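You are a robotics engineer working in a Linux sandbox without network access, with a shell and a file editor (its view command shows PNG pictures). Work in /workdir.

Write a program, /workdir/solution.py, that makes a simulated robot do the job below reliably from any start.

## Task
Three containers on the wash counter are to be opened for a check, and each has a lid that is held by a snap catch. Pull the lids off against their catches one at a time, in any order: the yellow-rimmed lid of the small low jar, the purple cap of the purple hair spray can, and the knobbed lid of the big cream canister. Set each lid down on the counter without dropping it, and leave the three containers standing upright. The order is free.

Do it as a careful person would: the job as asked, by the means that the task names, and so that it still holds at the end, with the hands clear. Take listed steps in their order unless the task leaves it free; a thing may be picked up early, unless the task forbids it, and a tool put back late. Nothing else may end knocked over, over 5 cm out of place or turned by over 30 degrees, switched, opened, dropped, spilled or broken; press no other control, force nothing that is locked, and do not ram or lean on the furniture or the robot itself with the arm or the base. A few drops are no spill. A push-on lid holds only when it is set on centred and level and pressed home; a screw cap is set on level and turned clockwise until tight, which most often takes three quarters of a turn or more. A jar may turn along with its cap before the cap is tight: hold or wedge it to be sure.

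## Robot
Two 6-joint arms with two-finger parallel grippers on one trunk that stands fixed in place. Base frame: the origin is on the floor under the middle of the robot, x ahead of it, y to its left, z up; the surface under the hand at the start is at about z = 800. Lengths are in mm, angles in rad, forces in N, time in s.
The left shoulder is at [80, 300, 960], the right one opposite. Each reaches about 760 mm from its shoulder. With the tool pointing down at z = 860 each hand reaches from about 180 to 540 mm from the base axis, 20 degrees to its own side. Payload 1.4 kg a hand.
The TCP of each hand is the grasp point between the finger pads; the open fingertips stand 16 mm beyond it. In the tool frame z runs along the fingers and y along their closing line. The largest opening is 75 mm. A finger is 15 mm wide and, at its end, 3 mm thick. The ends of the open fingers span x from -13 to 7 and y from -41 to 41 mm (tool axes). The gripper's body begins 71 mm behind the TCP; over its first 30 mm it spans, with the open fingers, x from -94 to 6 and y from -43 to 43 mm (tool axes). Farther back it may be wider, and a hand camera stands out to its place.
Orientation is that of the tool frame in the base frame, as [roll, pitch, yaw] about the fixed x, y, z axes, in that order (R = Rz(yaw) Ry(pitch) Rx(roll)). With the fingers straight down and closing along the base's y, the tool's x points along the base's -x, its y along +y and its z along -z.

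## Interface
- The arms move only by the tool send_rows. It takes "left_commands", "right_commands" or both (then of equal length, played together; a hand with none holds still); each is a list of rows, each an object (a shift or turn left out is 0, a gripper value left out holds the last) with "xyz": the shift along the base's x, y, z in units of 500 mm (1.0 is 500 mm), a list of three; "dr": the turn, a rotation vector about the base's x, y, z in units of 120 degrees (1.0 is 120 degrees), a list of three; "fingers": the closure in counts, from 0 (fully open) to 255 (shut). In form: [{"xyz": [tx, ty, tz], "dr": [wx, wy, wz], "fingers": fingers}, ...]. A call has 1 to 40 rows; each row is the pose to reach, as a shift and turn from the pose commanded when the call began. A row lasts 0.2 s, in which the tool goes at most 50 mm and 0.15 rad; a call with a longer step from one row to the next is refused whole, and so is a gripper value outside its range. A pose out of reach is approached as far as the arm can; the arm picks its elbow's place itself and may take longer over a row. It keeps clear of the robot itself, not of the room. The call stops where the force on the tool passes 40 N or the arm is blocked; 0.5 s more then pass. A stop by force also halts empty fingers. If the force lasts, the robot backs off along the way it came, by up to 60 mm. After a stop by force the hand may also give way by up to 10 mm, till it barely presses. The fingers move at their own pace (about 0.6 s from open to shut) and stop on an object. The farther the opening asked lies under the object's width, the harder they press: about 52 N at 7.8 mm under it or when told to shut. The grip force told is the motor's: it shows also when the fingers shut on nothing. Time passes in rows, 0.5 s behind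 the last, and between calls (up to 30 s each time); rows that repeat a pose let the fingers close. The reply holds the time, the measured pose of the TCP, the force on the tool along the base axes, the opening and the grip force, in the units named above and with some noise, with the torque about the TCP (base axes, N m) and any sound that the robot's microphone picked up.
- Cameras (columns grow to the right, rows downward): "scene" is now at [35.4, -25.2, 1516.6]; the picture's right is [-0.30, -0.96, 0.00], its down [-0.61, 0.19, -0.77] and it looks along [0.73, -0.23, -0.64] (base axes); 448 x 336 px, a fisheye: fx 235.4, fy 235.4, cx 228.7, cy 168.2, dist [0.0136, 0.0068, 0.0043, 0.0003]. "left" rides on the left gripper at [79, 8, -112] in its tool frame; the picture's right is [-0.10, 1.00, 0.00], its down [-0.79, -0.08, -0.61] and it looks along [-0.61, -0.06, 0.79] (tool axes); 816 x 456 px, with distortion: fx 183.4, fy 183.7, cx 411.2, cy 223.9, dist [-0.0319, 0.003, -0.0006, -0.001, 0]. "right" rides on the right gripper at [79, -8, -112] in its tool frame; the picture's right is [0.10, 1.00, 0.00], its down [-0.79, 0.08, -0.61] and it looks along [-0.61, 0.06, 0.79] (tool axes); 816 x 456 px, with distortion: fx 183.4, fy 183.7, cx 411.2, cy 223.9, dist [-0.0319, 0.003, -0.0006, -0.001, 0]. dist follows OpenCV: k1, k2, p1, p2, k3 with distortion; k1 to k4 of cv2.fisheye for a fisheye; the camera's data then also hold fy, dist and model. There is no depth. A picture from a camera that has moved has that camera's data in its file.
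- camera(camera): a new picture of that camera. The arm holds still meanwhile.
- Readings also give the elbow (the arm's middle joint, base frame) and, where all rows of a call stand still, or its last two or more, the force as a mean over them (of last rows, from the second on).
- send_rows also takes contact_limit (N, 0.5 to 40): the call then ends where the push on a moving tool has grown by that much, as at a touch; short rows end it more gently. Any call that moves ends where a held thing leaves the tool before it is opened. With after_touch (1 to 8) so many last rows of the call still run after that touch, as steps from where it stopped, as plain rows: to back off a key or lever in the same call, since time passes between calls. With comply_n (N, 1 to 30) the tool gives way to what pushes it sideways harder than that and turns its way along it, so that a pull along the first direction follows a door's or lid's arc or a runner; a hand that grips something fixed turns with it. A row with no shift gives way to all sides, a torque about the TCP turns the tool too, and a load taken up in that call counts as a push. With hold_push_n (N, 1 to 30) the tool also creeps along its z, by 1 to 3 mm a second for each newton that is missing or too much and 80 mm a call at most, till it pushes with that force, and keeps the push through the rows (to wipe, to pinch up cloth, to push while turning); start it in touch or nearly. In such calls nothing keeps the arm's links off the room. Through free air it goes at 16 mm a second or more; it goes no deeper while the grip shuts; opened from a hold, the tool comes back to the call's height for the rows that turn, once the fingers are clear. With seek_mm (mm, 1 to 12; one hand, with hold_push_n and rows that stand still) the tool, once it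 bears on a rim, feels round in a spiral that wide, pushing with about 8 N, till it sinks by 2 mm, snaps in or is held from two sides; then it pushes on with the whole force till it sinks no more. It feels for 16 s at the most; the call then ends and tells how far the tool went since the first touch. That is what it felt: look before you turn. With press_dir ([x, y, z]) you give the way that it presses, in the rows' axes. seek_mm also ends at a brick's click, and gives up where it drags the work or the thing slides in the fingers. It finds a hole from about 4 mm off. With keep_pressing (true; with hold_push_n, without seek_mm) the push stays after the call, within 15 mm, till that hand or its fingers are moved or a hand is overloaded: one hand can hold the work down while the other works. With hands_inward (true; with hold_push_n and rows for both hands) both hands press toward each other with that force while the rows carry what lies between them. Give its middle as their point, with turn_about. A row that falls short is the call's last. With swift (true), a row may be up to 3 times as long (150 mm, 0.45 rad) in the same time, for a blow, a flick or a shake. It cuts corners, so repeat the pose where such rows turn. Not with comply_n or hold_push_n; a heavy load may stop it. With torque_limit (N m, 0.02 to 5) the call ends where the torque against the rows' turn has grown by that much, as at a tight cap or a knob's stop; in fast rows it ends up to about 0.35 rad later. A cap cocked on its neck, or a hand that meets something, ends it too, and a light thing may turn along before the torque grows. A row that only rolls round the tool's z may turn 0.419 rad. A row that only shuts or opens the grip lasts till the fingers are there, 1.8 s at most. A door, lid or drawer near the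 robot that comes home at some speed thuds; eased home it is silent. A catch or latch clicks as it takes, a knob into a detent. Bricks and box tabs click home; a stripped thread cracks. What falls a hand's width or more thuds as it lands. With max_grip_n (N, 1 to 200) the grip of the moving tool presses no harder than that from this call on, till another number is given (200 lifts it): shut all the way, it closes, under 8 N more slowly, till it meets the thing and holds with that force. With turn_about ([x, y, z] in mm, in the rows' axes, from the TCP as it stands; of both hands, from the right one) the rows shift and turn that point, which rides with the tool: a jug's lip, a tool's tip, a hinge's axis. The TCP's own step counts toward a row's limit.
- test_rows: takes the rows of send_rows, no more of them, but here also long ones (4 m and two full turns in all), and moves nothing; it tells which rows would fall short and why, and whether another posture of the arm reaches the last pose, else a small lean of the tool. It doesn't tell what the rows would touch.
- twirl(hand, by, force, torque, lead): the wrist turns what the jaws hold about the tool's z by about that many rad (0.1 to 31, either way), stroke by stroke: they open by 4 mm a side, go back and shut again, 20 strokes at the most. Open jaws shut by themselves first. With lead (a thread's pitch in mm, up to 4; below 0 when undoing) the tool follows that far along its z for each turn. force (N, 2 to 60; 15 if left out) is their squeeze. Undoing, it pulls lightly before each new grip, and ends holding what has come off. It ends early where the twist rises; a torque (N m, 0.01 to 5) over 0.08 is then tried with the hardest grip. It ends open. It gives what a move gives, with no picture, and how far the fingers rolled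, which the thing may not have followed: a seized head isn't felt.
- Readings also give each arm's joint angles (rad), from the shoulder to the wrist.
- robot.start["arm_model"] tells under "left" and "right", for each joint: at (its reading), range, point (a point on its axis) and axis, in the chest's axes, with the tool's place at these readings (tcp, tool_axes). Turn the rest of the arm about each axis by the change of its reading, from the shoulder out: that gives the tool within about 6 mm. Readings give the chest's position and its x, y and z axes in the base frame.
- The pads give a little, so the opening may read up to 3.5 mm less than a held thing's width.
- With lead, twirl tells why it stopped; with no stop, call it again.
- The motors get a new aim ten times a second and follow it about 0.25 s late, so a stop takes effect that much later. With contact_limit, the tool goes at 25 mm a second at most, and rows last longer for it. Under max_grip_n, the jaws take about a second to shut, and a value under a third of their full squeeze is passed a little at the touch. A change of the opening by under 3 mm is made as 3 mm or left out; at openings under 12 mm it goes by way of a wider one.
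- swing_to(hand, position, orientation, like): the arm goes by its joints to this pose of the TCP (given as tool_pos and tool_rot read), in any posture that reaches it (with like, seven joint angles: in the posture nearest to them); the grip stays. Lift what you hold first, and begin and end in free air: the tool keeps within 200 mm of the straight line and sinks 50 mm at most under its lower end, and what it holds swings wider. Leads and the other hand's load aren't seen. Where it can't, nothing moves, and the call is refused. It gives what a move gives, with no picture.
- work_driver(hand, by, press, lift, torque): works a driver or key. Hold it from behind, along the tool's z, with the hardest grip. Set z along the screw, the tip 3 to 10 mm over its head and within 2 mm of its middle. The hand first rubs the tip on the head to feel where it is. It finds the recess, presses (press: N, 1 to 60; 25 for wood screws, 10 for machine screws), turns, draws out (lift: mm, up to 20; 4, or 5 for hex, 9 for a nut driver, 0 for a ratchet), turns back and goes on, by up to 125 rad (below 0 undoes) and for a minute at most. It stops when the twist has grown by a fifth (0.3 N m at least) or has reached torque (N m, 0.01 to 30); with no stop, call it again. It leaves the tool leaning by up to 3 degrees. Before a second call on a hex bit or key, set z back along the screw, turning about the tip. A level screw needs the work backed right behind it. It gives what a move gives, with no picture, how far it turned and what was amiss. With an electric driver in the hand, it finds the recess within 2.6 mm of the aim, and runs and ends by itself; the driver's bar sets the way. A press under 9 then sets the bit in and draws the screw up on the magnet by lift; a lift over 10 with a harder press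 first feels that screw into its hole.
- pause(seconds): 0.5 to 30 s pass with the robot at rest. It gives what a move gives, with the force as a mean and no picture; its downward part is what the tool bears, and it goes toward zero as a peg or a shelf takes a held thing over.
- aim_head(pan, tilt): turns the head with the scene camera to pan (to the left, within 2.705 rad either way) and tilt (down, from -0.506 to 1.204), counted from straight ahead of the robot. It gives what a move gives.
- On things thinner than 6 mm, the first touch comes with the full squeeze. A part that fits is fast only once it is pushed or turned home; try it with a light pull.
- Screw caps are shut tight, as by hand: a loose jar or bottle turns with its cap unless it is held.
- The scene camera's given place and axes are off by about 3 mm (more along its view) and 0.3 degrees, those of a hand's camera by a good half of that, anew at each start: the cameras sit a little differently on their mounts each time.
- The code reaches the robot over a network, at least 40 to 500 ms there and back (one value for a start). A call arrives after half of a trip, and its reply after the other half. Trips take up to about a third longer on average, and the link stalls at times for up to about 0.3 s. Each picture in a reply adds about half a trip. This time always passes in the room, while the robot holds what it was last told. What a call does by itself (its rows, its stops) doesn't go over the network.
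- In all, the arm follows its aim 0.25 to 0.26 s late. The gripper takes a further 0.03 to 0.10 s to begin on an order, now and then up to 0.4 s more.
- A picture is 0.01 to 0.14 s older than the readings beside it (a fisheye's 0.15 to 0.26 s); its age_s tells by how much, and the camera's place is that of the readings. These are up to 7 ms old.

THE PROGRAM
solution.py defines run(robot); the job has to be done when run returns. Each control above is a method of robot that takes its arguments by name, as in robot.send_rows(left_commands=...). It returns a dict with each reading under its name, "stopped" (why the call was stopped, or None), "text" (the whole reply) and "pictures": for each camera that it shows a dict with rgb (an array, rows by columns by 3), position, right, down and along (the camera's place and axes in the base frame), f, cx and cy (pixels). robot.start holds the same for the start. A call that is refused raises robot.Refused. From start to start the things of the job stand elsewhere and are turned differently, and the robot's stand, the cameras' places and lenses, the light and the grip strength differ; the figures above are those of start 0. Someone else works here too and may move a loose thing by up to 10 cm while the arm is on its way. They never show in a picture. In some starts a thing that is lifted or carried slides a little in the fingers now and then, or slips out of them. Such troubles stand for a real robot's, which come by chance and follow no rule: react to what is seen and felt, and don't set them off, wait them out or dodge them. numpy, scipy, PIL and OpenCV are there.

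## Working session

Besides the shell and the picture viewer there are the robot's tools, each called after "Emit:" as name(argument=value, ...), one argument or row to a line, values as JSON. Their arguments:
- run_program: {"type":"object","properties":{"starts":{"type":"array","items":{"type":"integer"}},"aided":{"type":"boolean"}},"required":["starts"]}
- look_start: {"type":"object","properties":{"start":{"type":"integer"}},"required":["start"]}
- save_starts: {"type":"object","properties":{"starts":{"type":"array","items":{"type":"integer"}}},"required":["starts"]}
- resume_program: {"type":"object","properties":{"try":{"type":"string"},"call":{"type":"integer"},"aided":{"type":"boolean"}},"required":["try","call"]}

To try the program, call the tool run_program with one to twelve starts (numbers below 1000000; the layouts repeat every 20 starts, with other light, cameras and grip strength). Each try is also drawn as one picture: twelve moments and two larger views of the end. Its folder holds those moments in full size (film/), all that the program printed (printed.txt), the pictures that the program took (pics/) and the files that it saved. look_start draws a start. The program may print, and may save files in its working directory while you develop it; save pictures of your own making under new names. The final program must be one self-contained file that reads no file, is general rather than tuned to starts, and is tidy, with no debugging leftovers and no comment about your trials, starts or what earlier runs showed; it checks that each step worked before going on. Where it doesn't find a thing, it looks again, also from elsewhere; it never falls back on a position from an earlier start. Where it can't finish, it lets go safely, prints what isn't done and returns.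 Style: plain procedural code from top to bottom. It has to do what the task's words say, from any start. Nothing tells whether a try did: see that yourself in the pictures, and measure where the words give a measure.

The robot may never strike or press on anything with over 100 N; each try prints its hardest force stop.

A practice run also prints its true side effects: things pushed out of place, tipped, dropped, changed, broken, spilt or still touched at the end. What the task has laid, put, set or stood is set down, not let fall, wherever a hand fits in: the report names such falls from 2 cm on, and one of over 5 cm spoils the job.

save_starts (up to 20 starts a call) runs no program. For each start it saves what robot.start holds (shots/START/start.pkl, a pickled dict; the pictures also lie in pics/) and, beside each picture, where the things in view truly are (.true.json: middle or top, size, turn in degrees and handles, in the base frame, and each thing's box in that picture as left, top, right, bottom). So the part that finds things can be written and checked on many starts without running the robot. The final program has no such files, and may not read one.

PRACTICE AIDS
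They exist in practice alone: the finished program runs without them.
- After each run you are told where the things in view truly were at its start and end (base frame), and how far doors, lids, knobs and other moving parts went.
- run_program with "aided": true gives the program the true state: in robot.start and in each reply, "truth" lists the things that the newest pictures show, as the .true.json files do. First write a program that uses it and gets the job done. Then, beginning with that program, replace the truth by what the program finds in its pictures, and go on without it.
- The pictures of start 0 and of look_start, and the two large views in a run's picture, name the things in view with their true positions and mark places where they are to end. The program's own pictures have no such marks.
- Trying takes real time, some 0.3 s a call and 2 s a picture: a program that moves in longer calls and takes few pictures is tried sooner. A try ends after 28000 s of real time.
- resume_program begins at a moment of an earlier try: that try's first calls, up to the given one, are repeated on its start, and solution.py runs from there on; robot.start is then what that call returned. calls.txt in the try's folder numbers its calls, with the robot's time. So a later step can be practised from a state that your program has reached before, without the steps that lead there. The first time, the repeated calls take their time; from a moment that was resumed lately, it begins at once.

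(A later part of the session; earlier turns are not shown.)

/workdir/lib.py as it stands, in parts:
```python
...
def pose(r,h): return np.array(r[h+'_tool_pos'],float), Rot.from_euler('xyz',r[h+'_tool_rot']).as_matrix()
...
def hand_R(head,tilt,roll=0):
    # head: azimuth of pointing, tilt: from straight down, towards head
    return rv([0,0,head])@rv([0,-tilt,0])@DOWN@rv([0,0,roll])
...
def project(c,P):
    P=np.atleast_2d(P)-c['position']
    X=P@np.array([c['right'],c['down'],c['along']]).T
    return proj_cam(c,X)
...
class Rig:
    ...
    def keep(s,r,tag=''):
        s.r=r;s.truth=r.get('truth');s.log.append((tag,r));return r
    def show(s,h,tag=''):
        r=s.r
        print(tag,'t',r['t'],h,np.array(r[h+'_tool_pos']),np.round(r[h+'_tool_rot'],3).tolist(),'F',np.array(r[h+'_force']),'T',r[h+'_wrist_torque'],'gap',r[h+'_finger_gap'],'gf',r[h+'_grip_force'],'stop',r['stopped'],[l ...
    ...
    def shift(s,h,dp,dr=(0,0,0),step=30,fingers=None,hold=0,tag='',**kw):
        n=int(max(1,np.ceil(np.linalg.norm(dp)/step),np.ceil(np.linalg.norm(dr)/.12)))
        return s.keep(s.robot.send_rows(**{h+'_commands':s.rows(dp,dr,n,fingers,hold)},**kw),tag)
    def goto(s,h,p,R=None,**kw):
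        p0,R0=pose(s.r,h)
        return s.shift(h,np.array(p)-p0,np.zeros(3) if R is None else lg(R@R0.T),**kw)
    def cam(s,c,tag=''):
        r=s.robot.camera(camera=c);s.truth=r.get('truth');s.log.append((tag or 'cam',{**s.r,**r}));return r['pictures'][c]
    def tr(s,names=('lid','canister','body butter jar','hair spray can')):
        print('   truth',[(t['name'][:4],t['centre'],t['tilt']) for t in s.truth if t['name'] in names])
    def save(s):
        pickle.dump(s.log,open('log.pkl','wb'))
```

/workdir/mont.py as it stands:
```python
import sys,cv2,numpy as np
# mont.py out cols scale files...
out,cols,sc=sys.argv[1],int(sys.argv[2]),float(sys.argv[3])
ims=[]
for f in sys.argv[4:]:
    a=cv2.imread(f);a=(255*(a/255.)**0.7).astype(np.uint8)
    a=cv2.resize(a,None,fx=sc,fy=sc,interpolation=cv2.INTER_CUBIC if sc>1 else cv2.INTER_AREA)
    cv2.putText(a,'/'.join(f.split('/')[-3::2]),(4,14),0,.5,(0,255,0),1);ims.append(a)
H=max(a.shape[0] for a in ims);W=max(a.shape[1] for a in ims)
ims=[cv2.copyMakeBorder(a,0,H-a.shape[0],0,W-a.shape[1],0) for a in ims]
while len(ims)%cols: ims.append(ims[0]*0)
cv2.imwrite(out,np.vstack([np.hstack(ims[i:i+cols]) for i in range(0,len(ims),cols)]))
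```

View /workdir/a.png

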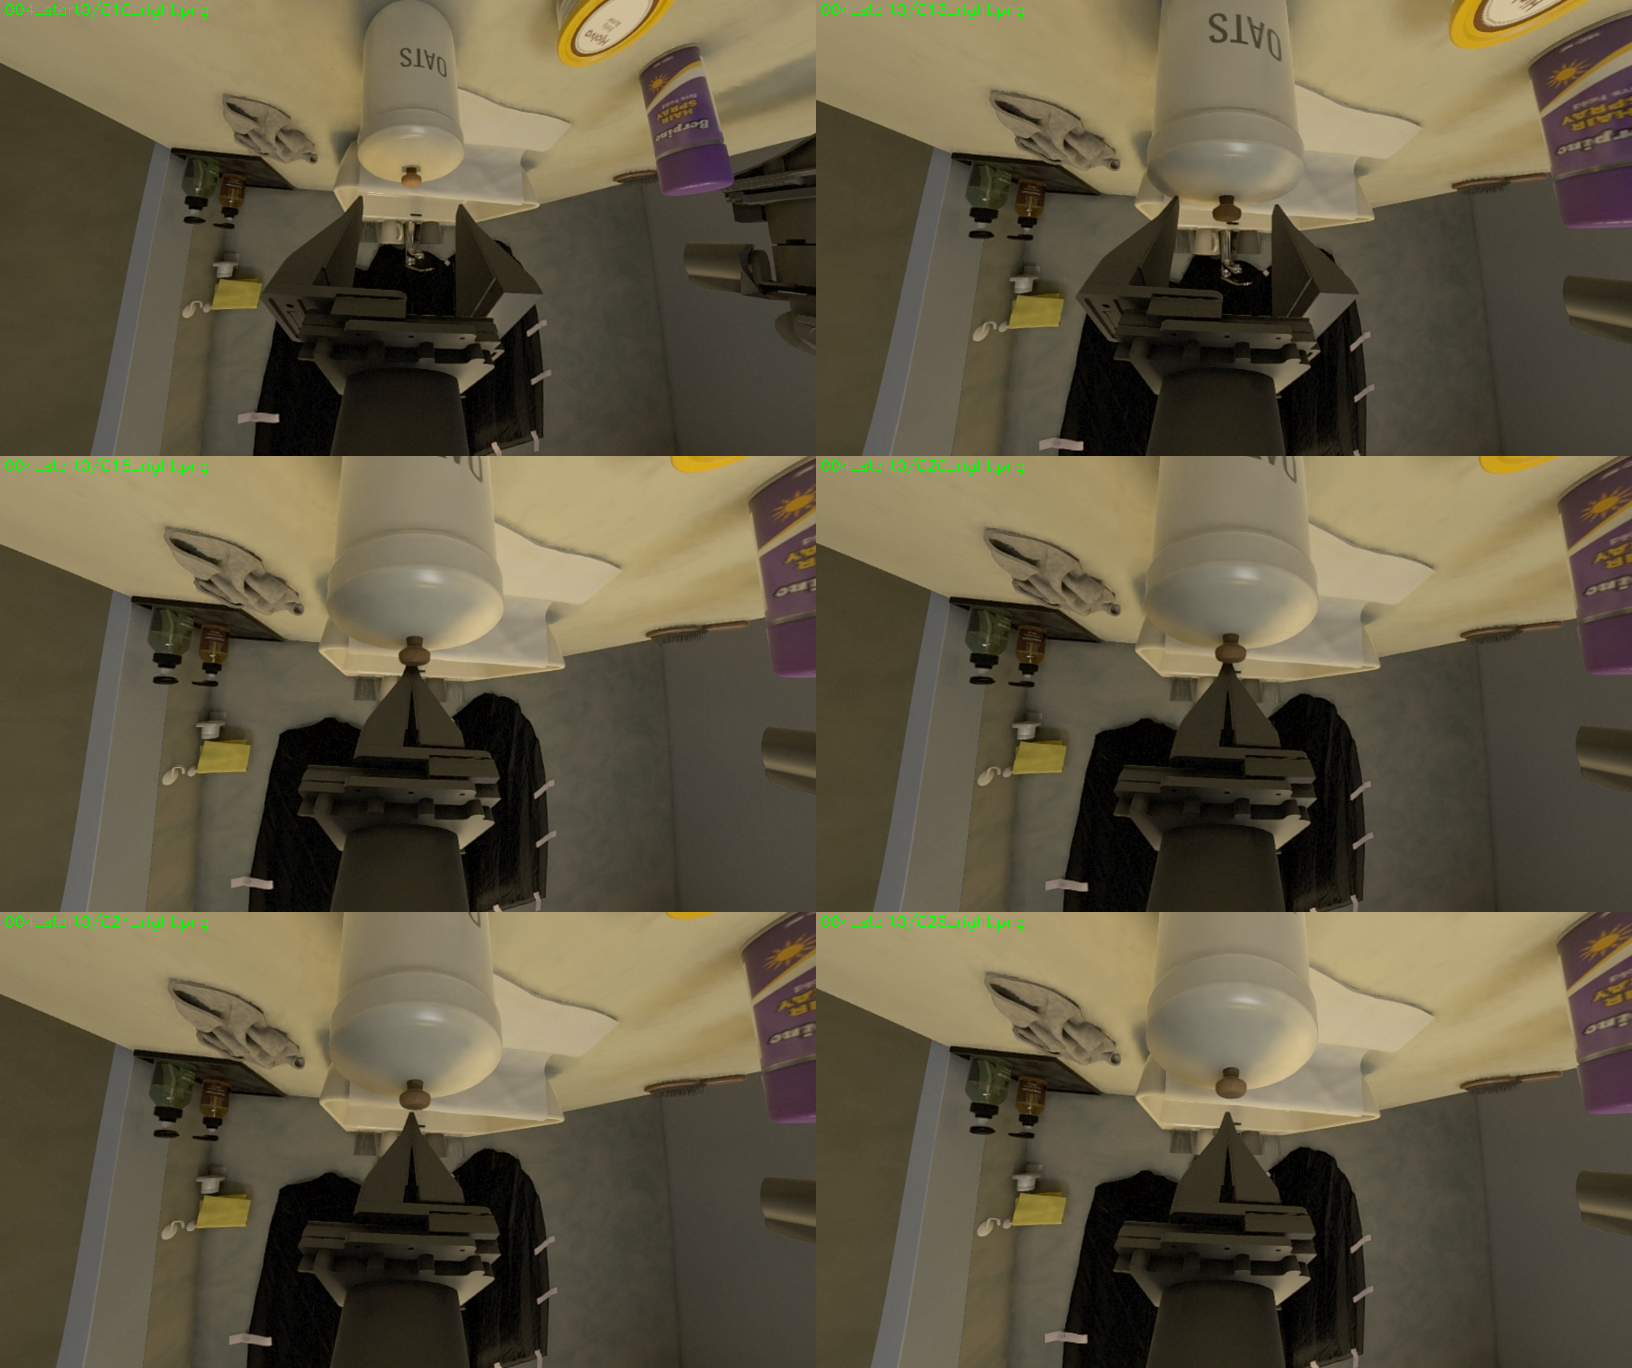

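View /workdir/runs/004_start0/film.png

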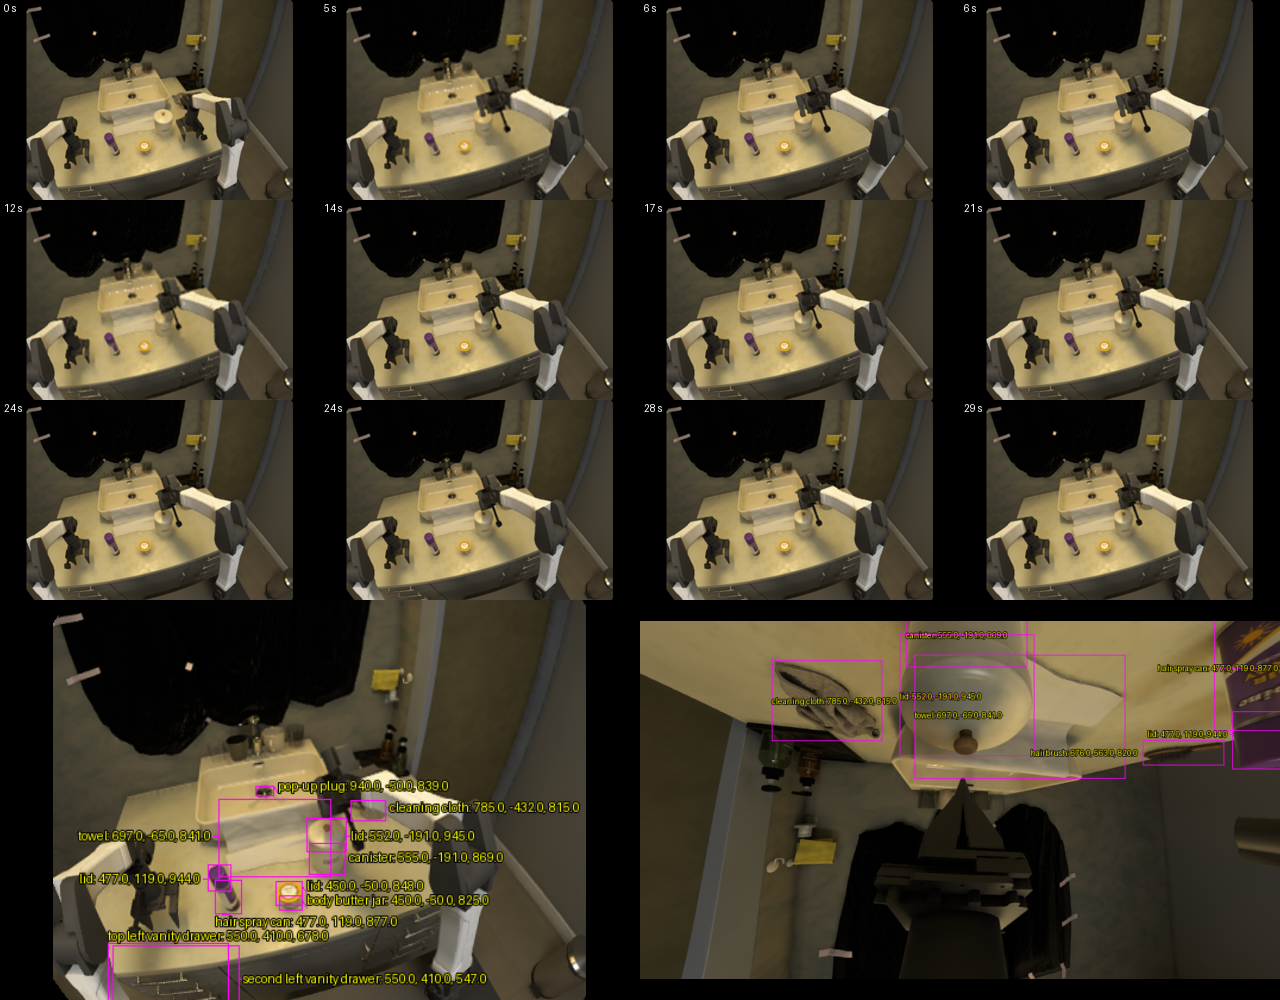

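```bash
cd /workdir; cat > solution.py <<'E'
import sys
sys.path.insert(0,'/workdir')
from lib import *
def run(robot):
    g=Rig(robot)
    try:
        for h,s in (('left',1),('right',-1)):
            g.goto(h,[330,s*300,1020],hand_R(0,.7));g.show(h)
        R=hand_R(0,np.radians(70))
        g.goto('left',[470,110,1100],R);g.show('left')
        g.goto('right',[400,-110,1100],R);g.show('right')
        g.cam('right');g.cam('left')
        g.keep(robot.aim_head(pan=0.1,tilt=0.85));g.cam('scene')
        g.goto('left',[430,110,1200],hand_R(0,np.radians(70),np.pi/2));g.show('left')
        g.cam('right');g.cam('scene')
        g.goto('left',[400,60,1290],hand_R(-.3,np.radians(90),-np.pi/2));g.show('left')
        g.cam('right');g.cam('scene')
        g.goto('left',[400,60,1290],hand_R(-.3,np.radians(90),0));g.show('left')
        g.cam('right');g.cam('scene')
        g.goto('left',[420,40,1130],hand_R(-1.4,np.radians(80),0));g.show('left')
        g.cam('right');g.cam('scene');g.cam('left')
    finally:
        g.save()
E
```

```text
(no output)
```

Emit:
run_program(
  starts=[7],
  aided=true,
)

```text
start 7: the program ran to its end; ended at 27 s after 21 calls; force stops 0; side effects: none; picture: runs/005_start7/film.png
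truly, at the start (base frame, mm): body butter jar middle [550.0, -100.0, 825.0], turned -90.0 degrees; hair spray can middle [604.0, 76.0, 877.0], turned -127.0 degrees; canister middle [657.0, -242.0, 869.0], turned -91.0 degrees; lid middle [550.0, -100.0, 848.0], turned -90.0 degrees; lid middle [654.0, -240.0, 945.0], turned -91.0 degrees; lid middle [604.0, 76.0, 944.0], turned -127.0 degrees; top left vanity drawer middle [650.0, 360.0, 678.0], slid to 0.0 (shut 0.0, open 465.0); top right vanity drawer middle [650.0, -554.0, 678.0], slid to 0.0 (shut 0.0, open 465.0); second left vanity drawer middle [650.0, 360.0, 547.0], slid to 0.0 (shut 0.0, open 465.0); towel middle [797.0, -115.0, 841.0], its own corners [[691.0, 67.0, 806.0], [684.0, -292.0, 814.0], [906.0, -295.0, 834.0], [906.0, 70.0, 832.0]], 45% lying open; hairbrush middle [776.0, 513.0, 820.0], turned -42.0 degrees
truly, at the end (base frame, mm): body butter jar middle [550.0, -100.0, 825.0], turned -90.0 degrees; hair spray can middle [604.0, 76.0, 877.0], turned -127.0 degrees; canister middle [657.0, -242.0, 869.0], turned -91.0 degrees; lid middle [604.0, 76.0, 944.0], turned -127.0 degrees; lid middle [550.0, -100.0, 848.0], turned -90.0 degrees; lid middle [654.0, -240.0, 945.0], turned -91.0 degrees
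truly, parts that move: top left vanity drawer slides from 0 (shut) to 465 (open) mm: 0 at the start, 0 to 0 on the way, 0 at the end; top right vanity drawer slides from 0 (shut) to 465 (open) mm: 0 at the start, 0 to 0 on the way, 0 at the end; second left vanity drawer slides from 0 (shut) to 465 (open) mm: 0 at the start, 0 to 0 on the way, 0 at the end
 t 1.8 left [ 329.9  300.4 1020.4] [-3.14, 0.692, 3.14] F [1.7 0.5 3.8] T [0.0, 0.09, -0.09] gap 74.9 gf 0.1 stop None []
 t 3.6 right [ 330.9 -300.3 1021.1] [3.138, 0.696, -3.142] F [ 2.3 -2.   3.5] T [0.0, 0.08, 0.06] gap 74.9 gf 0.0 stop None []
 t 6.0 left [ 466.5  111.1 1096. ] [-3.126, 1.219, -3.126] F [-4.6  3.8 -2.8] T [-0.05, 0.1, -0.1] gap 74.9 gf 0.1 stop None []
 t 8.2 right [ 398.5 -111.1 1096.1] [-3.126, 1.213, -3.128] F [-1.3 -1.7 -0.1] T [-0.07, 0.12, 0.06] gap 74.9 gf 0.1 stop None []
 t 13.5 left [ 437.   106.1 1195.7] [1.925, -0.005, 1.558] F [ 0.8 -0.3 -1.8] T [-0.14, -0.06, -0.05] gap 74.9 gf 0.1 stop None []
 t 19.7 left [ 399.2   62.1 1295.3] [-1.59, 0.005, -1.873] F [ 3.3 -2.   4.8] T [0.19, 0.09, 0.0] gap 74.9 gf 0.1 stop None []
 t 23.4 left [ 398.1   61.  1291.6] [-1.81, 1.558, -2.124] F [0.9 1.6 0.1] T [-0.04, 0.11, -0.02] gap 74.9 gf 0.1 stop None []
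 t 26.4 left [ 417.9   38.1 1130.9] [3.115, 1.41, 1.724] F [-2.9 -0.8 -1.8] T [0.01, 0.03, 0.1] gap 74.9 gf 0.0 stop None []
```

```bash
cd /workdir; ls runs/005_start7/pics/*.png; python3 mont.py a.png 2 1 $(ls runs/005_start7/pics/*{right,left}.png | grep -v 000_); python3 mont.py b.png 3 1.4 $(ls runs/005_start7/pics/*scene.png | grep -v 000_)
```

```text
runs/005_start7/pics/000_left.png
runs/005_start7/pics/000_right.png
runs/005_start7/pics/000_scene.png
runs/005_start7/pics/006_right.png
runs/005_start7/pics/007_left.png
runs/005_start7/pics/009_scene.png
runs/005_start7/pics/011_right.png
runs/005_start7/pics/012_scene.png
runs/005_start7/pics/015_right.png
runs/005_start7/pics/016_scene.png
runs/005_start7/pics/018_right.png
runs/005_start7/pics/019_scene.png
runs/005_start7/pics/021_right.png
runs/005_start7/pics/022_scene.png
runs/005_start7/pics/023_left.png
```

View /workdir/a.png

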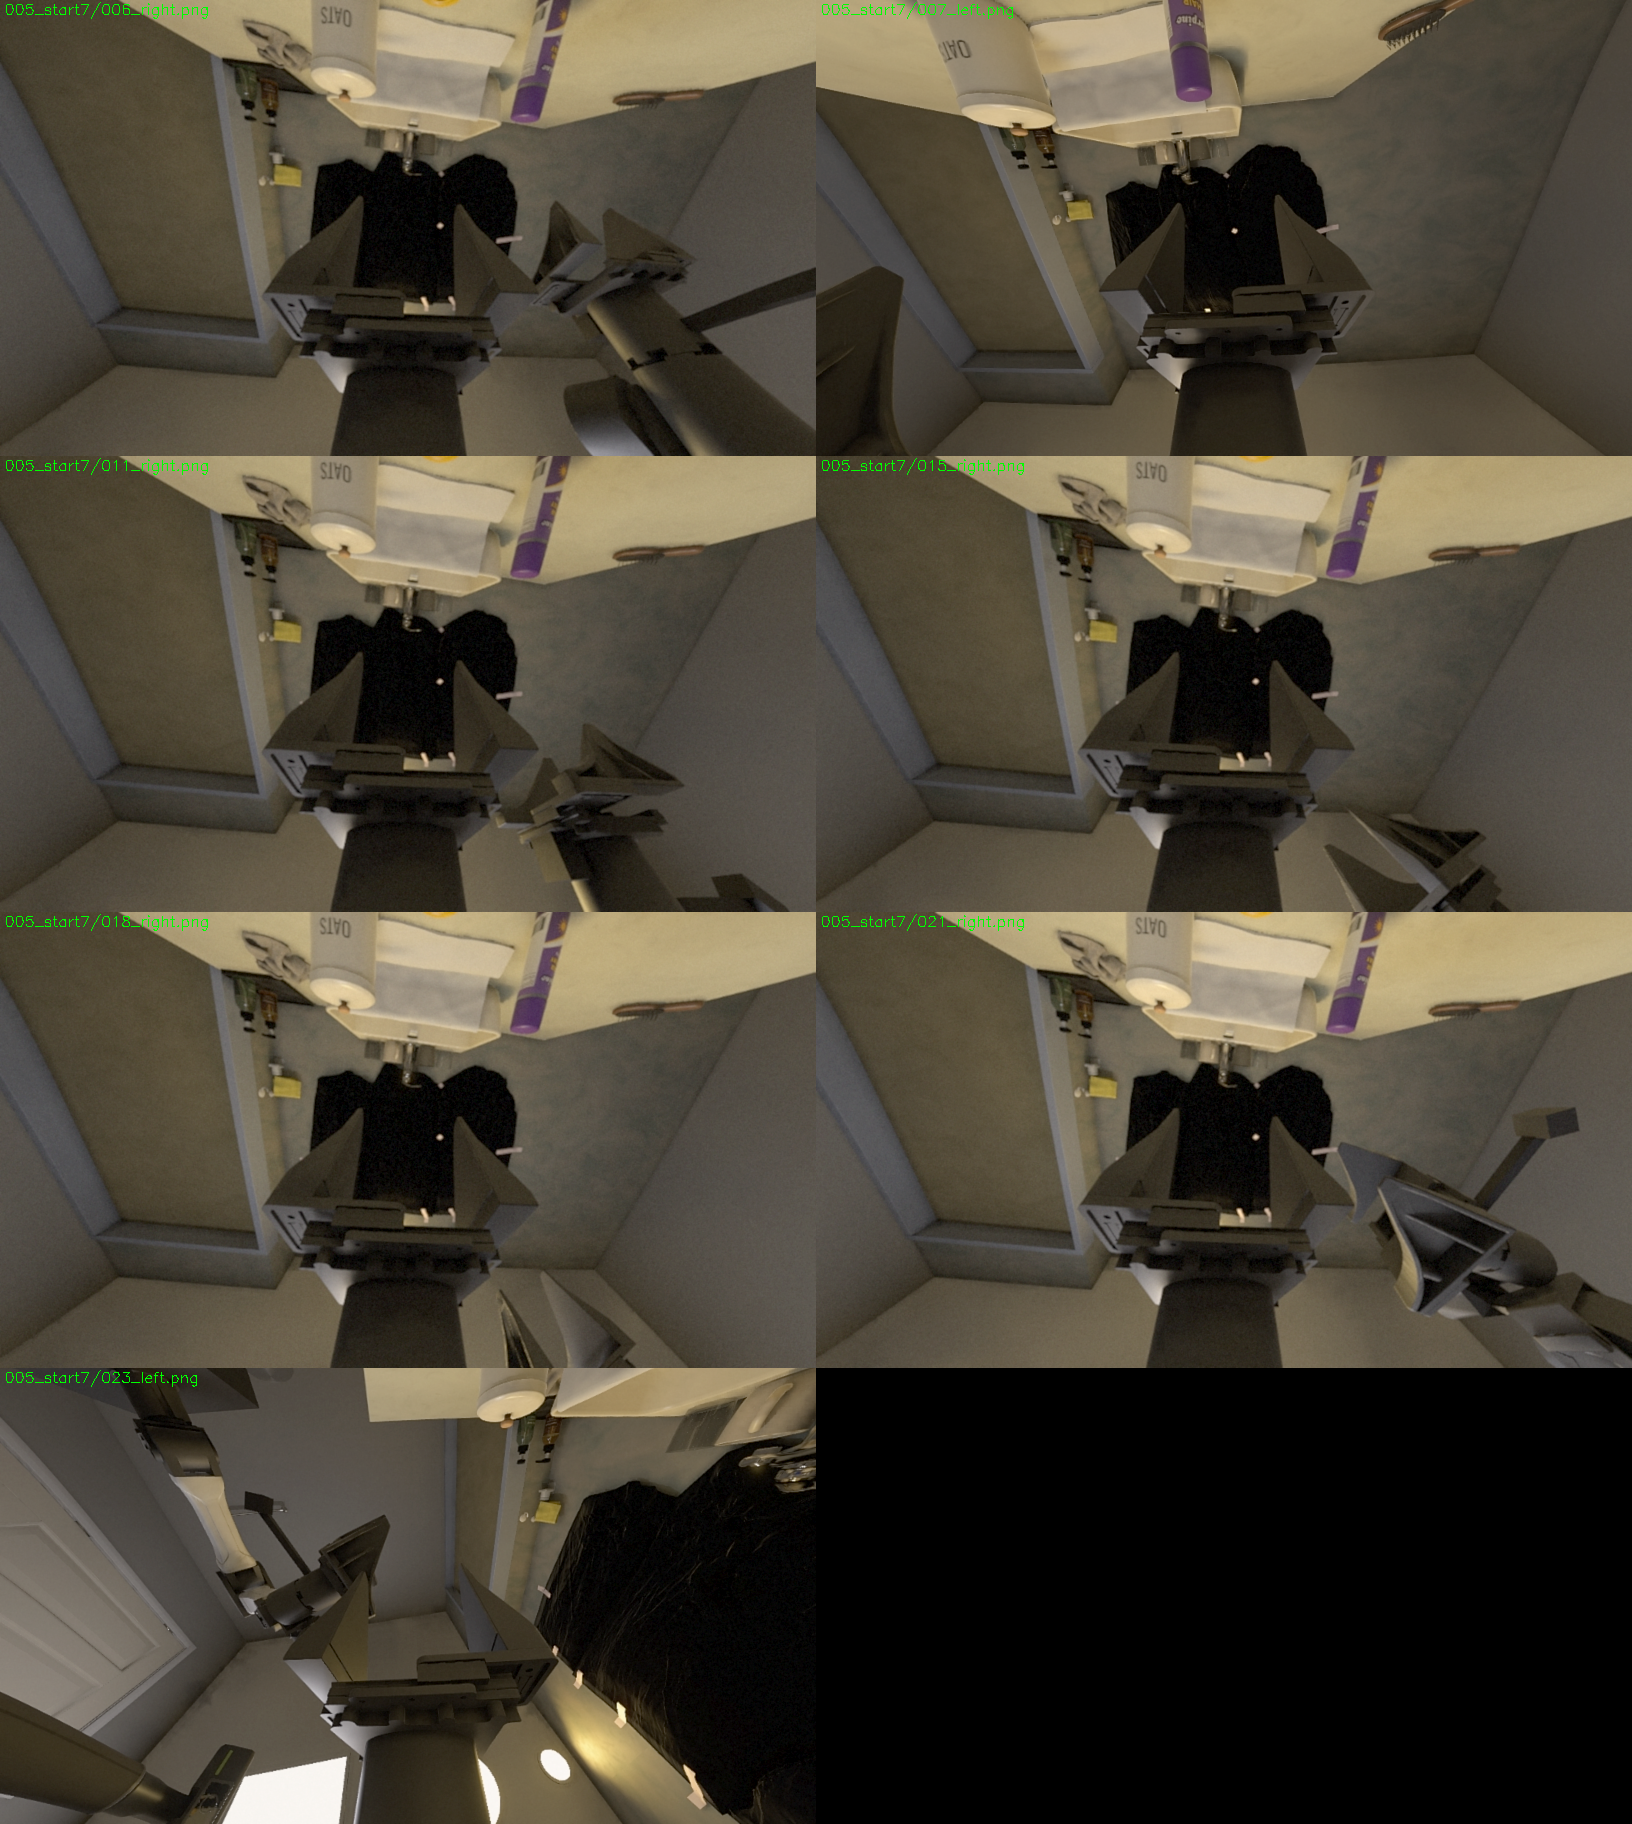

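View /workdir/b.png

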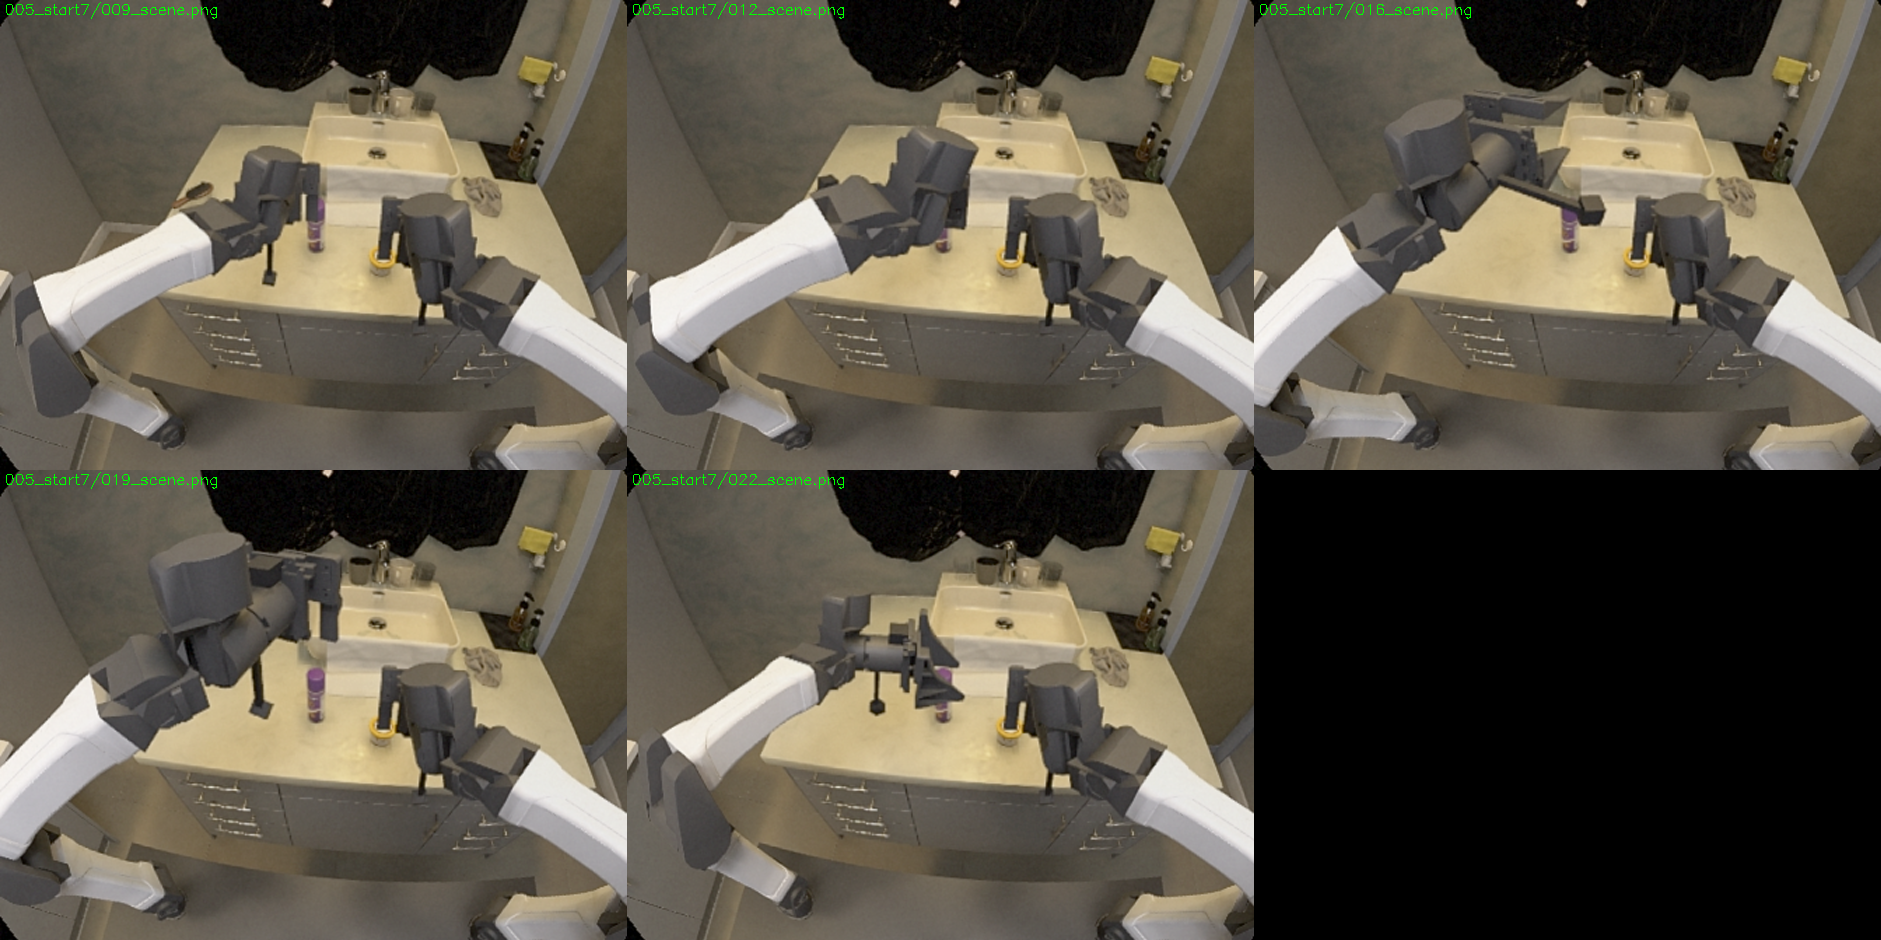

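```bash
cd /workdir; cat > rect.py <<'E'
from lib import *
L=pickle.load(open('runs/005_start7/log.pkl','rb'))
cams=[(r,c) for t,r in L for c in r['pictures'] if 'taken' in r]
outs=[]
def view(r,c,h,y):
    p,R=pose(r,h);pic=r['pictures'][c]
    xs=np.arange(-160,120,.5);zs=np.arange(-260,50,.5)
    X,Z=np.meshgrid(xs,zs)
    P=np.c_[X.ravel(),np.full(X.size,y),Z.ravel()]@R.T+p
    uv=project(pic,P).reshape(X.shape+(2,)).astype(np.float32)
    a=cv2.remap(pic['rgb'],uv[...,0],uv[...,1],cv2.INTER_CUBIC)
    a=(255*(a/255.)**.5).astype(np.uint8)
    for x in range(-160,120,20):
        cv2.line(a,((x+160)*2,0),((x+160)*2,a.shape[0]),(0,200,0) if x else (255,0,0),1);cv2.putText(a,str(x),((x+160)*2,10),0,.35,(255,255,0))
    for z in range(-260,50,20):
        cv2.line(a,(0,(z+260)*2),(a.shape[1],(z+260)*2),(0,200,0) if z else (255,0,0),1);cv2.putText(a,str(z),(0,(z+260)*2),0,.35,(255,255,0))
    print(c,h,'cam in tool',R.T@(pic['position']-p))
    return a
for i,(r,c) in enumerate(cams): print(i,c)
outs=[view(*cams[0],'left',-38),view(*cams[-1],'right',38),view(*cams[6],'left',38)]
cv2.imwrite('a.png',np.hstack(outs)[:,:,::-1])
E
python3 rect.py
```

```text
0 right
1 left
2 scene
3 right
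4 scene
5 right
6 scene
7 right
8 scene
9 right
10 scene
11 left
right left cam in tool [ 103.  -228.9 -174.6]
left right cam in tool [ 20.6 271.8  13.2]
scene left cam in tool [ 160.1 -202.9 -338.5]
```

View /workdir/a.png

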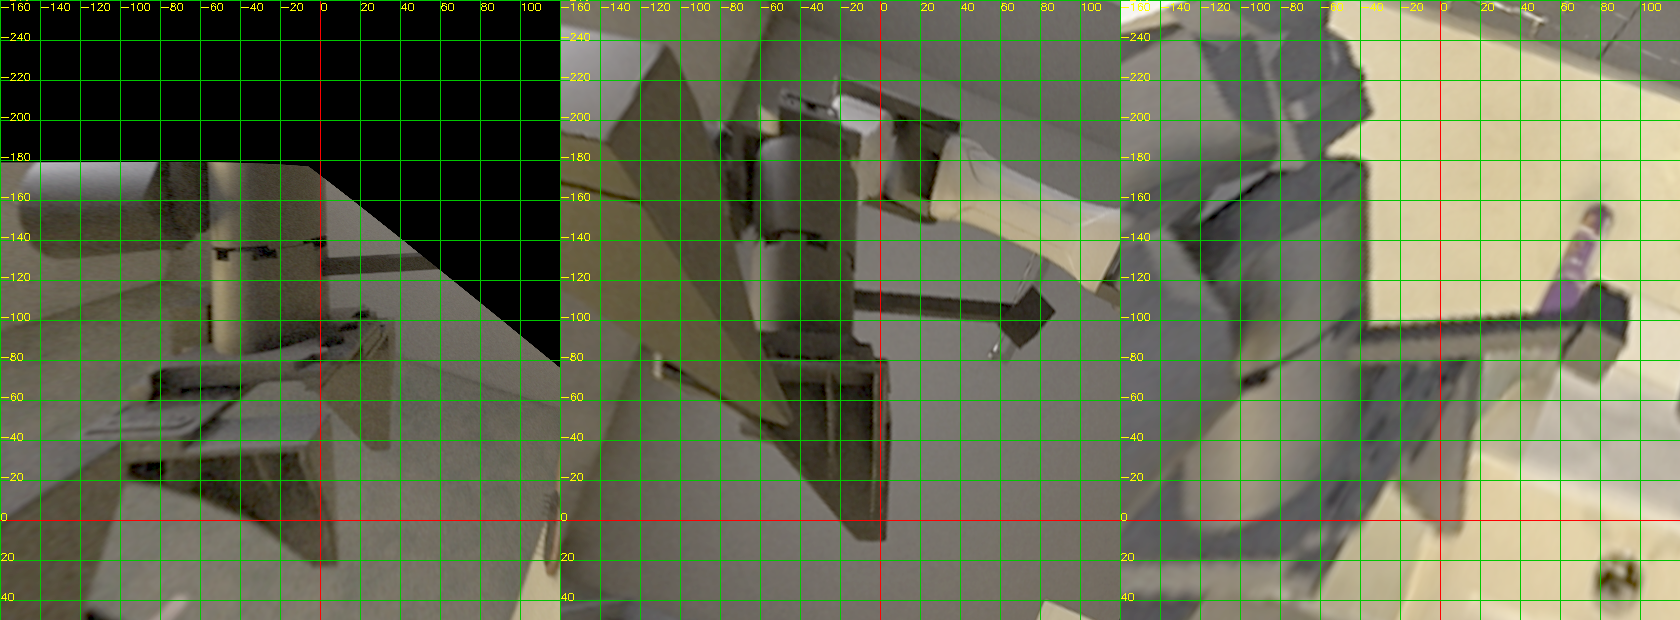

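```bash
cd /workdir; cat > solution.py <<'E'
import sys
sys.path.insert(0,'/workdir')
from lib import *
def run(robot):
    g=Rig(robot)
    T=robot.start['truth']
    knob=np.array([t for t in T if t['name']=='lid' and 'handles' in t][0]['handles'][0])
    try:
        h='right'
        g.keep(robot.pause(seconds=0.5))
        head=np.arctan2(knob[1]+300,knob[0]-60)
        R=hand_R(head,np.radians(45))
        tgt=knob+R@[4,0,0]
        g.goto(h,tgt,R,step=10);g.show(h,f'at {tgt}')
        for i in range(3):
            p,_=pose(g.r,h)
            g.shift(h,(tgt-p)*.7,hold=1);g.show(h,f'at {tgt}')
        g.cam(h)
        g.shift(h,[0,0,0],fingers=255,hold=4);g.show(h,'grip')
        g.cam(h)
        for i in range(10):
            g.shift(h,[0,0,5],step=2.5,hold=2);g.show(h,'lift')
            g.cam(h);g.tr(('lid','canister'))
    finally:
        g.save()
E
```

```text
(no output)
```

Emit:
resume_program(
  try="003_start0",
  call=6,
  aided=true,
)

```text
start 0: the program ran to its end; ended at 32 s after 28 calls; force stops 0; side effects: canister/cap is still touched; picture: runs/006_start0/film.png
truly, at the start (base frame, mm): body butter jar middle [450.0, -50.0, 825.0], turned -90.0 degrees; hair spray can middle [477.0, 119.0, 877.0], turned -12.0 degrees; canister middle [557.0, -192.0, 869.0], turned -91.0 degrees; lid middle [554.0, -190.0, 945.0], turned -91.0 degrees; lid middle [477.0, 119.0, 944.0], turned -12.0 degrees; lid middle [450.0, -50.0, 848.0], turned -90.0 degrees; top left vanity drawer middle [550.0, 410.0, 678.0], slid to 0.0 (shut 0.0, open 465.0); top right vanity drawer middle [550.0, -504.0, 678.0], slid to 0.0 (shut 0.0, open 465.0); towel middle [697.0, -65.0, 841.0], its own corners [[591.0, 117.0, 806.0],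 [584.0, -242.0, 814.0], [806.0, -245.0, 834.0], [806.0, 120.0, 832.0]], 45% lying open; second left vanity drawer middle [550.0, 410.0, 547.0], slid to 0.0 (shut 0.0, open 465.0); hairbrush middle [676.0, 563.0, 820.0], turned -42.0 degrees; cleaning cloth middle [785.0, -432.0, 815.0], its own corners [[728.0, -424.0, 822.0], [812.0, -446.0, 834.0], [846.0, -363.0, 804.0], [765.0, -357.0, 813.0]], 41% lying open; second right vanity drawer middle [550.0, -504.0, 547.0], slid to 0.0 (shut 0.0, open 465.0)
truly, at the end (base frame, mm): body butter jar middle [450.0, -50.0, 825.0], turned -90.0 degrees; hair spray can middle [477.0, 119.0, 877.0], turned -12.0 degrees; canister middle [542.0, -195.0, 870.0], turned -90.0 degrees; lid middle [537.0, -195.0, 966.0], turned -90.0 degrees; lid middle [477.0, 119.0, 944.0], turned -12.0 degrees; lid middle [450.0, -50.0, 848.0], turned -90.0 degrees; towel middle [694.0, -65.0, 840.0], its own corners [[580.0, 115.0, 804.0], [573.0, -243.0, 814.0], [806.0, -245.0, 834.0], [806.0, 120.0, 832.0]], 47% lying open; top left vanity drawer middle [550.0, 410.0, 678.0], slid to 0.0 (shut 0.0, open 465.0); cleaning cloth middle [785.0, -432.0, 815.0], its own corners [[728.0, -424.0, 822.0], [812.0, -446.0, 834.0], [846.0, -363.0, 804.0], [765.0, -357.0, 813.0]], 41% lying open; second left vanity drawer middle [550.0, 410.0, 547.0], slid to 0.0 (shut 0.0, open 465.0); hairbrush middle [676.0, 563.0, 820.0], turned -42.0 degrees; top right vanity drawer middle [550.0, -504.0, 678.0], slid to 0.0 (shut 0.0, open 465.0); pop-up plug middle [940.0, -50.0, 839.0], slid to -0.0 (shut 0.0, open 11.0)
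truly, parts that move: top left vanity drawer slides from 0 (shut) to 465 (open) mm: 0 at the start, 0 to 0 on the way, 0 at the end; top right vanity drawer slides from 0 (shut) to 465 (open) mm: 0 at the start, 0 to 0 on the way, 0 at the end; second left vanity drawer slides from 0 (shut) to 465 (open) mm: 0 at the start, 0 to 0 on the way, 0 at the end; second right vanity drawer slides from 0 (shut) to 465 (open) mm: 0 at the start, 0 to 0 on the way, 0 at the end; pop-up plug slides from 0 (shut) to 11 (open) mm: -0 at the start, -0 to -0 on the way, -0 at the end
stop None []
   truth [('cani', [554.0, -194.0, 869.0], 2), ('lid', [552.0, -194.0, 944.0], 2), ('lid', [477.0, 119.0, 944.0], 0), ('lid', [450.0, -50.0, 848.0], 0)]
lift t 19.8 right [ 557.4 -192.6  967. ] [-3.119, 0.833, -2.913] F [-0.8 -1.2 -1.9] T [-0.05, -0.32, -0.1] gap 18.0 gf 51.5 stop None []
   truth [('cani', [550.0, -194.0, 869.0], 1), ('lid', [548.0, -195.0, 944.0], 1), ('lid', [477.0, 119.0, 944.0], 0), ('lid', [450.0, -50.0, 848.0], 0)]
lift t 21.6 right [ 554.5 -192.7  967.7] [-3.119, 0.815, -2.913] F [-1.4 -0.5 -2.3] T [-0.05, -0.28, -0.06] gap 18.0 gf 51.8 stop None []
   truth [('cani', [545.0, -195.0, 870.0], 1), ('lid', [545.0, -196.0, 945.0], 1), ('lid', [477.0, 119.0, 944.0], 0), ('lid', [450.0, -50.0, 848.0], 0)]
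lift t 23.3 right [ 552.  -193.1  969.4] [-3.127, 0.801, -2.915] F [-0.5 -0.7 -1.4] T [-0.06, -0.12, -0.02] gap 18.0 gf 51.9 stop None ['heard: pop']
   truth [('cani', [543.0, -195.0, 869.0], 2), ('lid', [542.0, -195.0, 947.0], 1), ('lid', [477.0, 119.0, 944.0], 0), ('lid', [450.0, -50.0, 848.0], 0)]
lift t 25.0 right [ 549.8 -193.5  971.9] [-3.129, 0.786, -2.917] F [ 1.   0.7 -1.5] T [-0.06, -0.13, -0.07] gap 18.0 gf 52.0 stop None []
   truth [('cani', [542.0, -195.0, 870.0], 3), ('lid', [539.0, -195.0, 949.0], 1), ('lid', [477.0, 119.0, 944.0], 0), ('lid', [450.0, -50.0, 848.0], 0)]
lift t 26.7 right [ 549.6 -193.   975.1] [-3.131, 0.784, -2.918] F [-1.  -0.4 -2.5] T [-0.06, -0.1, 0.01] gap 18.0 gf 52.2 stop None []
   truth [('cani', [542.0, -195.0, 870.0], 3), ('lid', [539.0, -195.0, 952.0], 1), ('lid', [477.0, 119.0, 944.0], 0), ('lid', [450.0, -50.0, 848.0], 0)]
lift t 28.4 right [ 549.4 -192.7  978.7] [-3.131, 0.78, -2.918] F [-0.2  0.  -2.6] T [-0.04, -0.15, -0.01] gap 18.0 gf 52.2 stop None []
   truth [('cani', [542.0, -195.0, 870.0], 3), ('lid', [539.0, -195.0, 956.0], 2), ('lid', [477.0, 119.0, 944.0], 0), ('lid', [450.0, -50.0, 848.0], 0)]
lift t 30.1 right [ 549.2 -192.8  983.2] [-3.132, 0.778, -2.918] F [ 0.1 -0.2 -3.5] T [-0.02, -0.08, -0.04] gap 18.0 gf 51.8 stop None []
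   truth [('cani', [542.0, -195.0, 870.0], 3), ('lid', [538.0, -195.0, 961.0], 2), ('lid', [477.0, 119.0, 944.0], 0), ('lid', [450.0, -50.0, 848.0], 0)]
lift t 31.8 right [ 548.4 -192.8  988.5] [-3.131, 0.771, -2.917] F [-1.2  0.4 -3.5] T [-0.03, -0.04, 0.0] gap 18.0 gf 52.0 stop None []
   truth [('cani', [542.0, -195.0, 870.0], 3), ('lid', [537.0, -195.0, 966.0], 2), ('lid', [477.0, 119.0, 944.0], 0), ('lid', [450.0, -50.0, 848.0], 0)]
```

```bash
cd /workdir; d=$(ls -d runs/*/ | tail -1); cut -c1-260 $d/printed.txt | head -14;  python3 mont.py a.png 2 1 $(ls $d/pics/*right.png | sed -n '1p;2p;6p;12p')
```

```text
at [ 551.2 -190.6  959.2] t 9.1 right [ 546.4 -190.   965.5] [-3.14, 0.794, -2.924] F [-9.1 -2.8 -2.3] T [0.06, 0.02, 0.04] gap 75.0 gf 0.1 stop None []
at [ 551.2 -190.6  959.2] t 10.2 right [ 551.9 -189.1  965.3] [-3.14, 0.81, -2.923] F [-3.6 -0.4  0.5] T [0.03, 0.02, 0.03] gap 75.0 gf 0.1 stop None []
at [ 551.2 -190.6  959.2] t 11.3 right [ 554.9 -189.8  965.2] [-3.138, 0.82, -2.923] F [-0.9  0.   2.3] T [0.0, 0.07, 0.03] gap 75.0 gf 0.1 stop None []
at [ 551.2 -190.6  959.2] t 12.4 right [ 558.  -190.6  963.7] [-3.129, 0.841, -2.92] F [2.9 0.3 3. ] T [-0.03, 0.06, 0.01] gap 75.0 gf 0.1 stop None []
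grip t 14.7 right [ 562.5 -191.4  966.6] [-3.119, 0.862, -2.916] F [3.7 0.7 3.2] T [-0.16, 0.04, -0.06] gap 18.0 gf 51.5 stop None []
lift t 16.4 right [ 562.5 -191.5  966.8] [-3.119, 0.862, -2.916] F [ 1.3 -0.9  0.5] T [-0.08, -0.14, -0.11] gap 18.0 gf 52.2 stop None []
   truth [('cani', [556.0, -193.0, 869.0], 2), ('lid', [553.0, -194.0, 944.0], 2), ('lid', [477.0, 119.0, 944.0], 0), ('lid', [450.0, -50.0, 848.0], 0)]
lift t 18.1 right [ 561.  -192.2  966.9] [-3.119, 0.853, -2.915] F [-0.4  0.  -1.1] T [-0.08, -0.15, -0.05] gap 18.0 gf 52.4 stop None []
   truth [('cani', [554.0, -194.0, 869.0], 2), ('lid', [552.0, -194.0, 944.0], 2), ('lid', [477.0, 119.0, 944.0], 0), ('lid', [450.0, -50.0, 848.0], 0)]
lift t 19.8 right [ 557.4 -192.6  967. ] [-3.119, 0.833, -2.913] F [-0.8 -1.2 -1.9] T [-0.05, -0.32, -0.1] gap 18.0 gf 51.5 stop None []
   truth [('cani', [550.0, -194.0, 869.0], 1), ('lid', [548.0, -195.0, 944.0], 1), ('lid', [477.0, 119.0, 944.0], 0), ('lid', [450.0, -50.0, 848.0], 0)]
lift t 21.6 right [ 554.5 -192.7  967.7] [-3.119, 0.815, -2.913] F [-1.4 -0.5 -2.3] T [-0.05, -0.28, -0.06] gap 18.0 gf 51.8 stop None []
   truth [('cani', [545.0, -195.0, 870.0], 1), ('lid', [545.0, -196.0, 945.0], 1), ('lid', [477.0, 119.0, 944.0], 0), ('lid', [450.0, -50.0, 848.0], 0)]
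lift t 23.3 right [ 552.  -193.1  969.4] [-3.127, 0.801, -2.915] F [-0.5 -0.7 -1.4] T [-0.06, -0.12, -0.02] gap 18.0 gf 51.9 stop None ['heard: pop']
```

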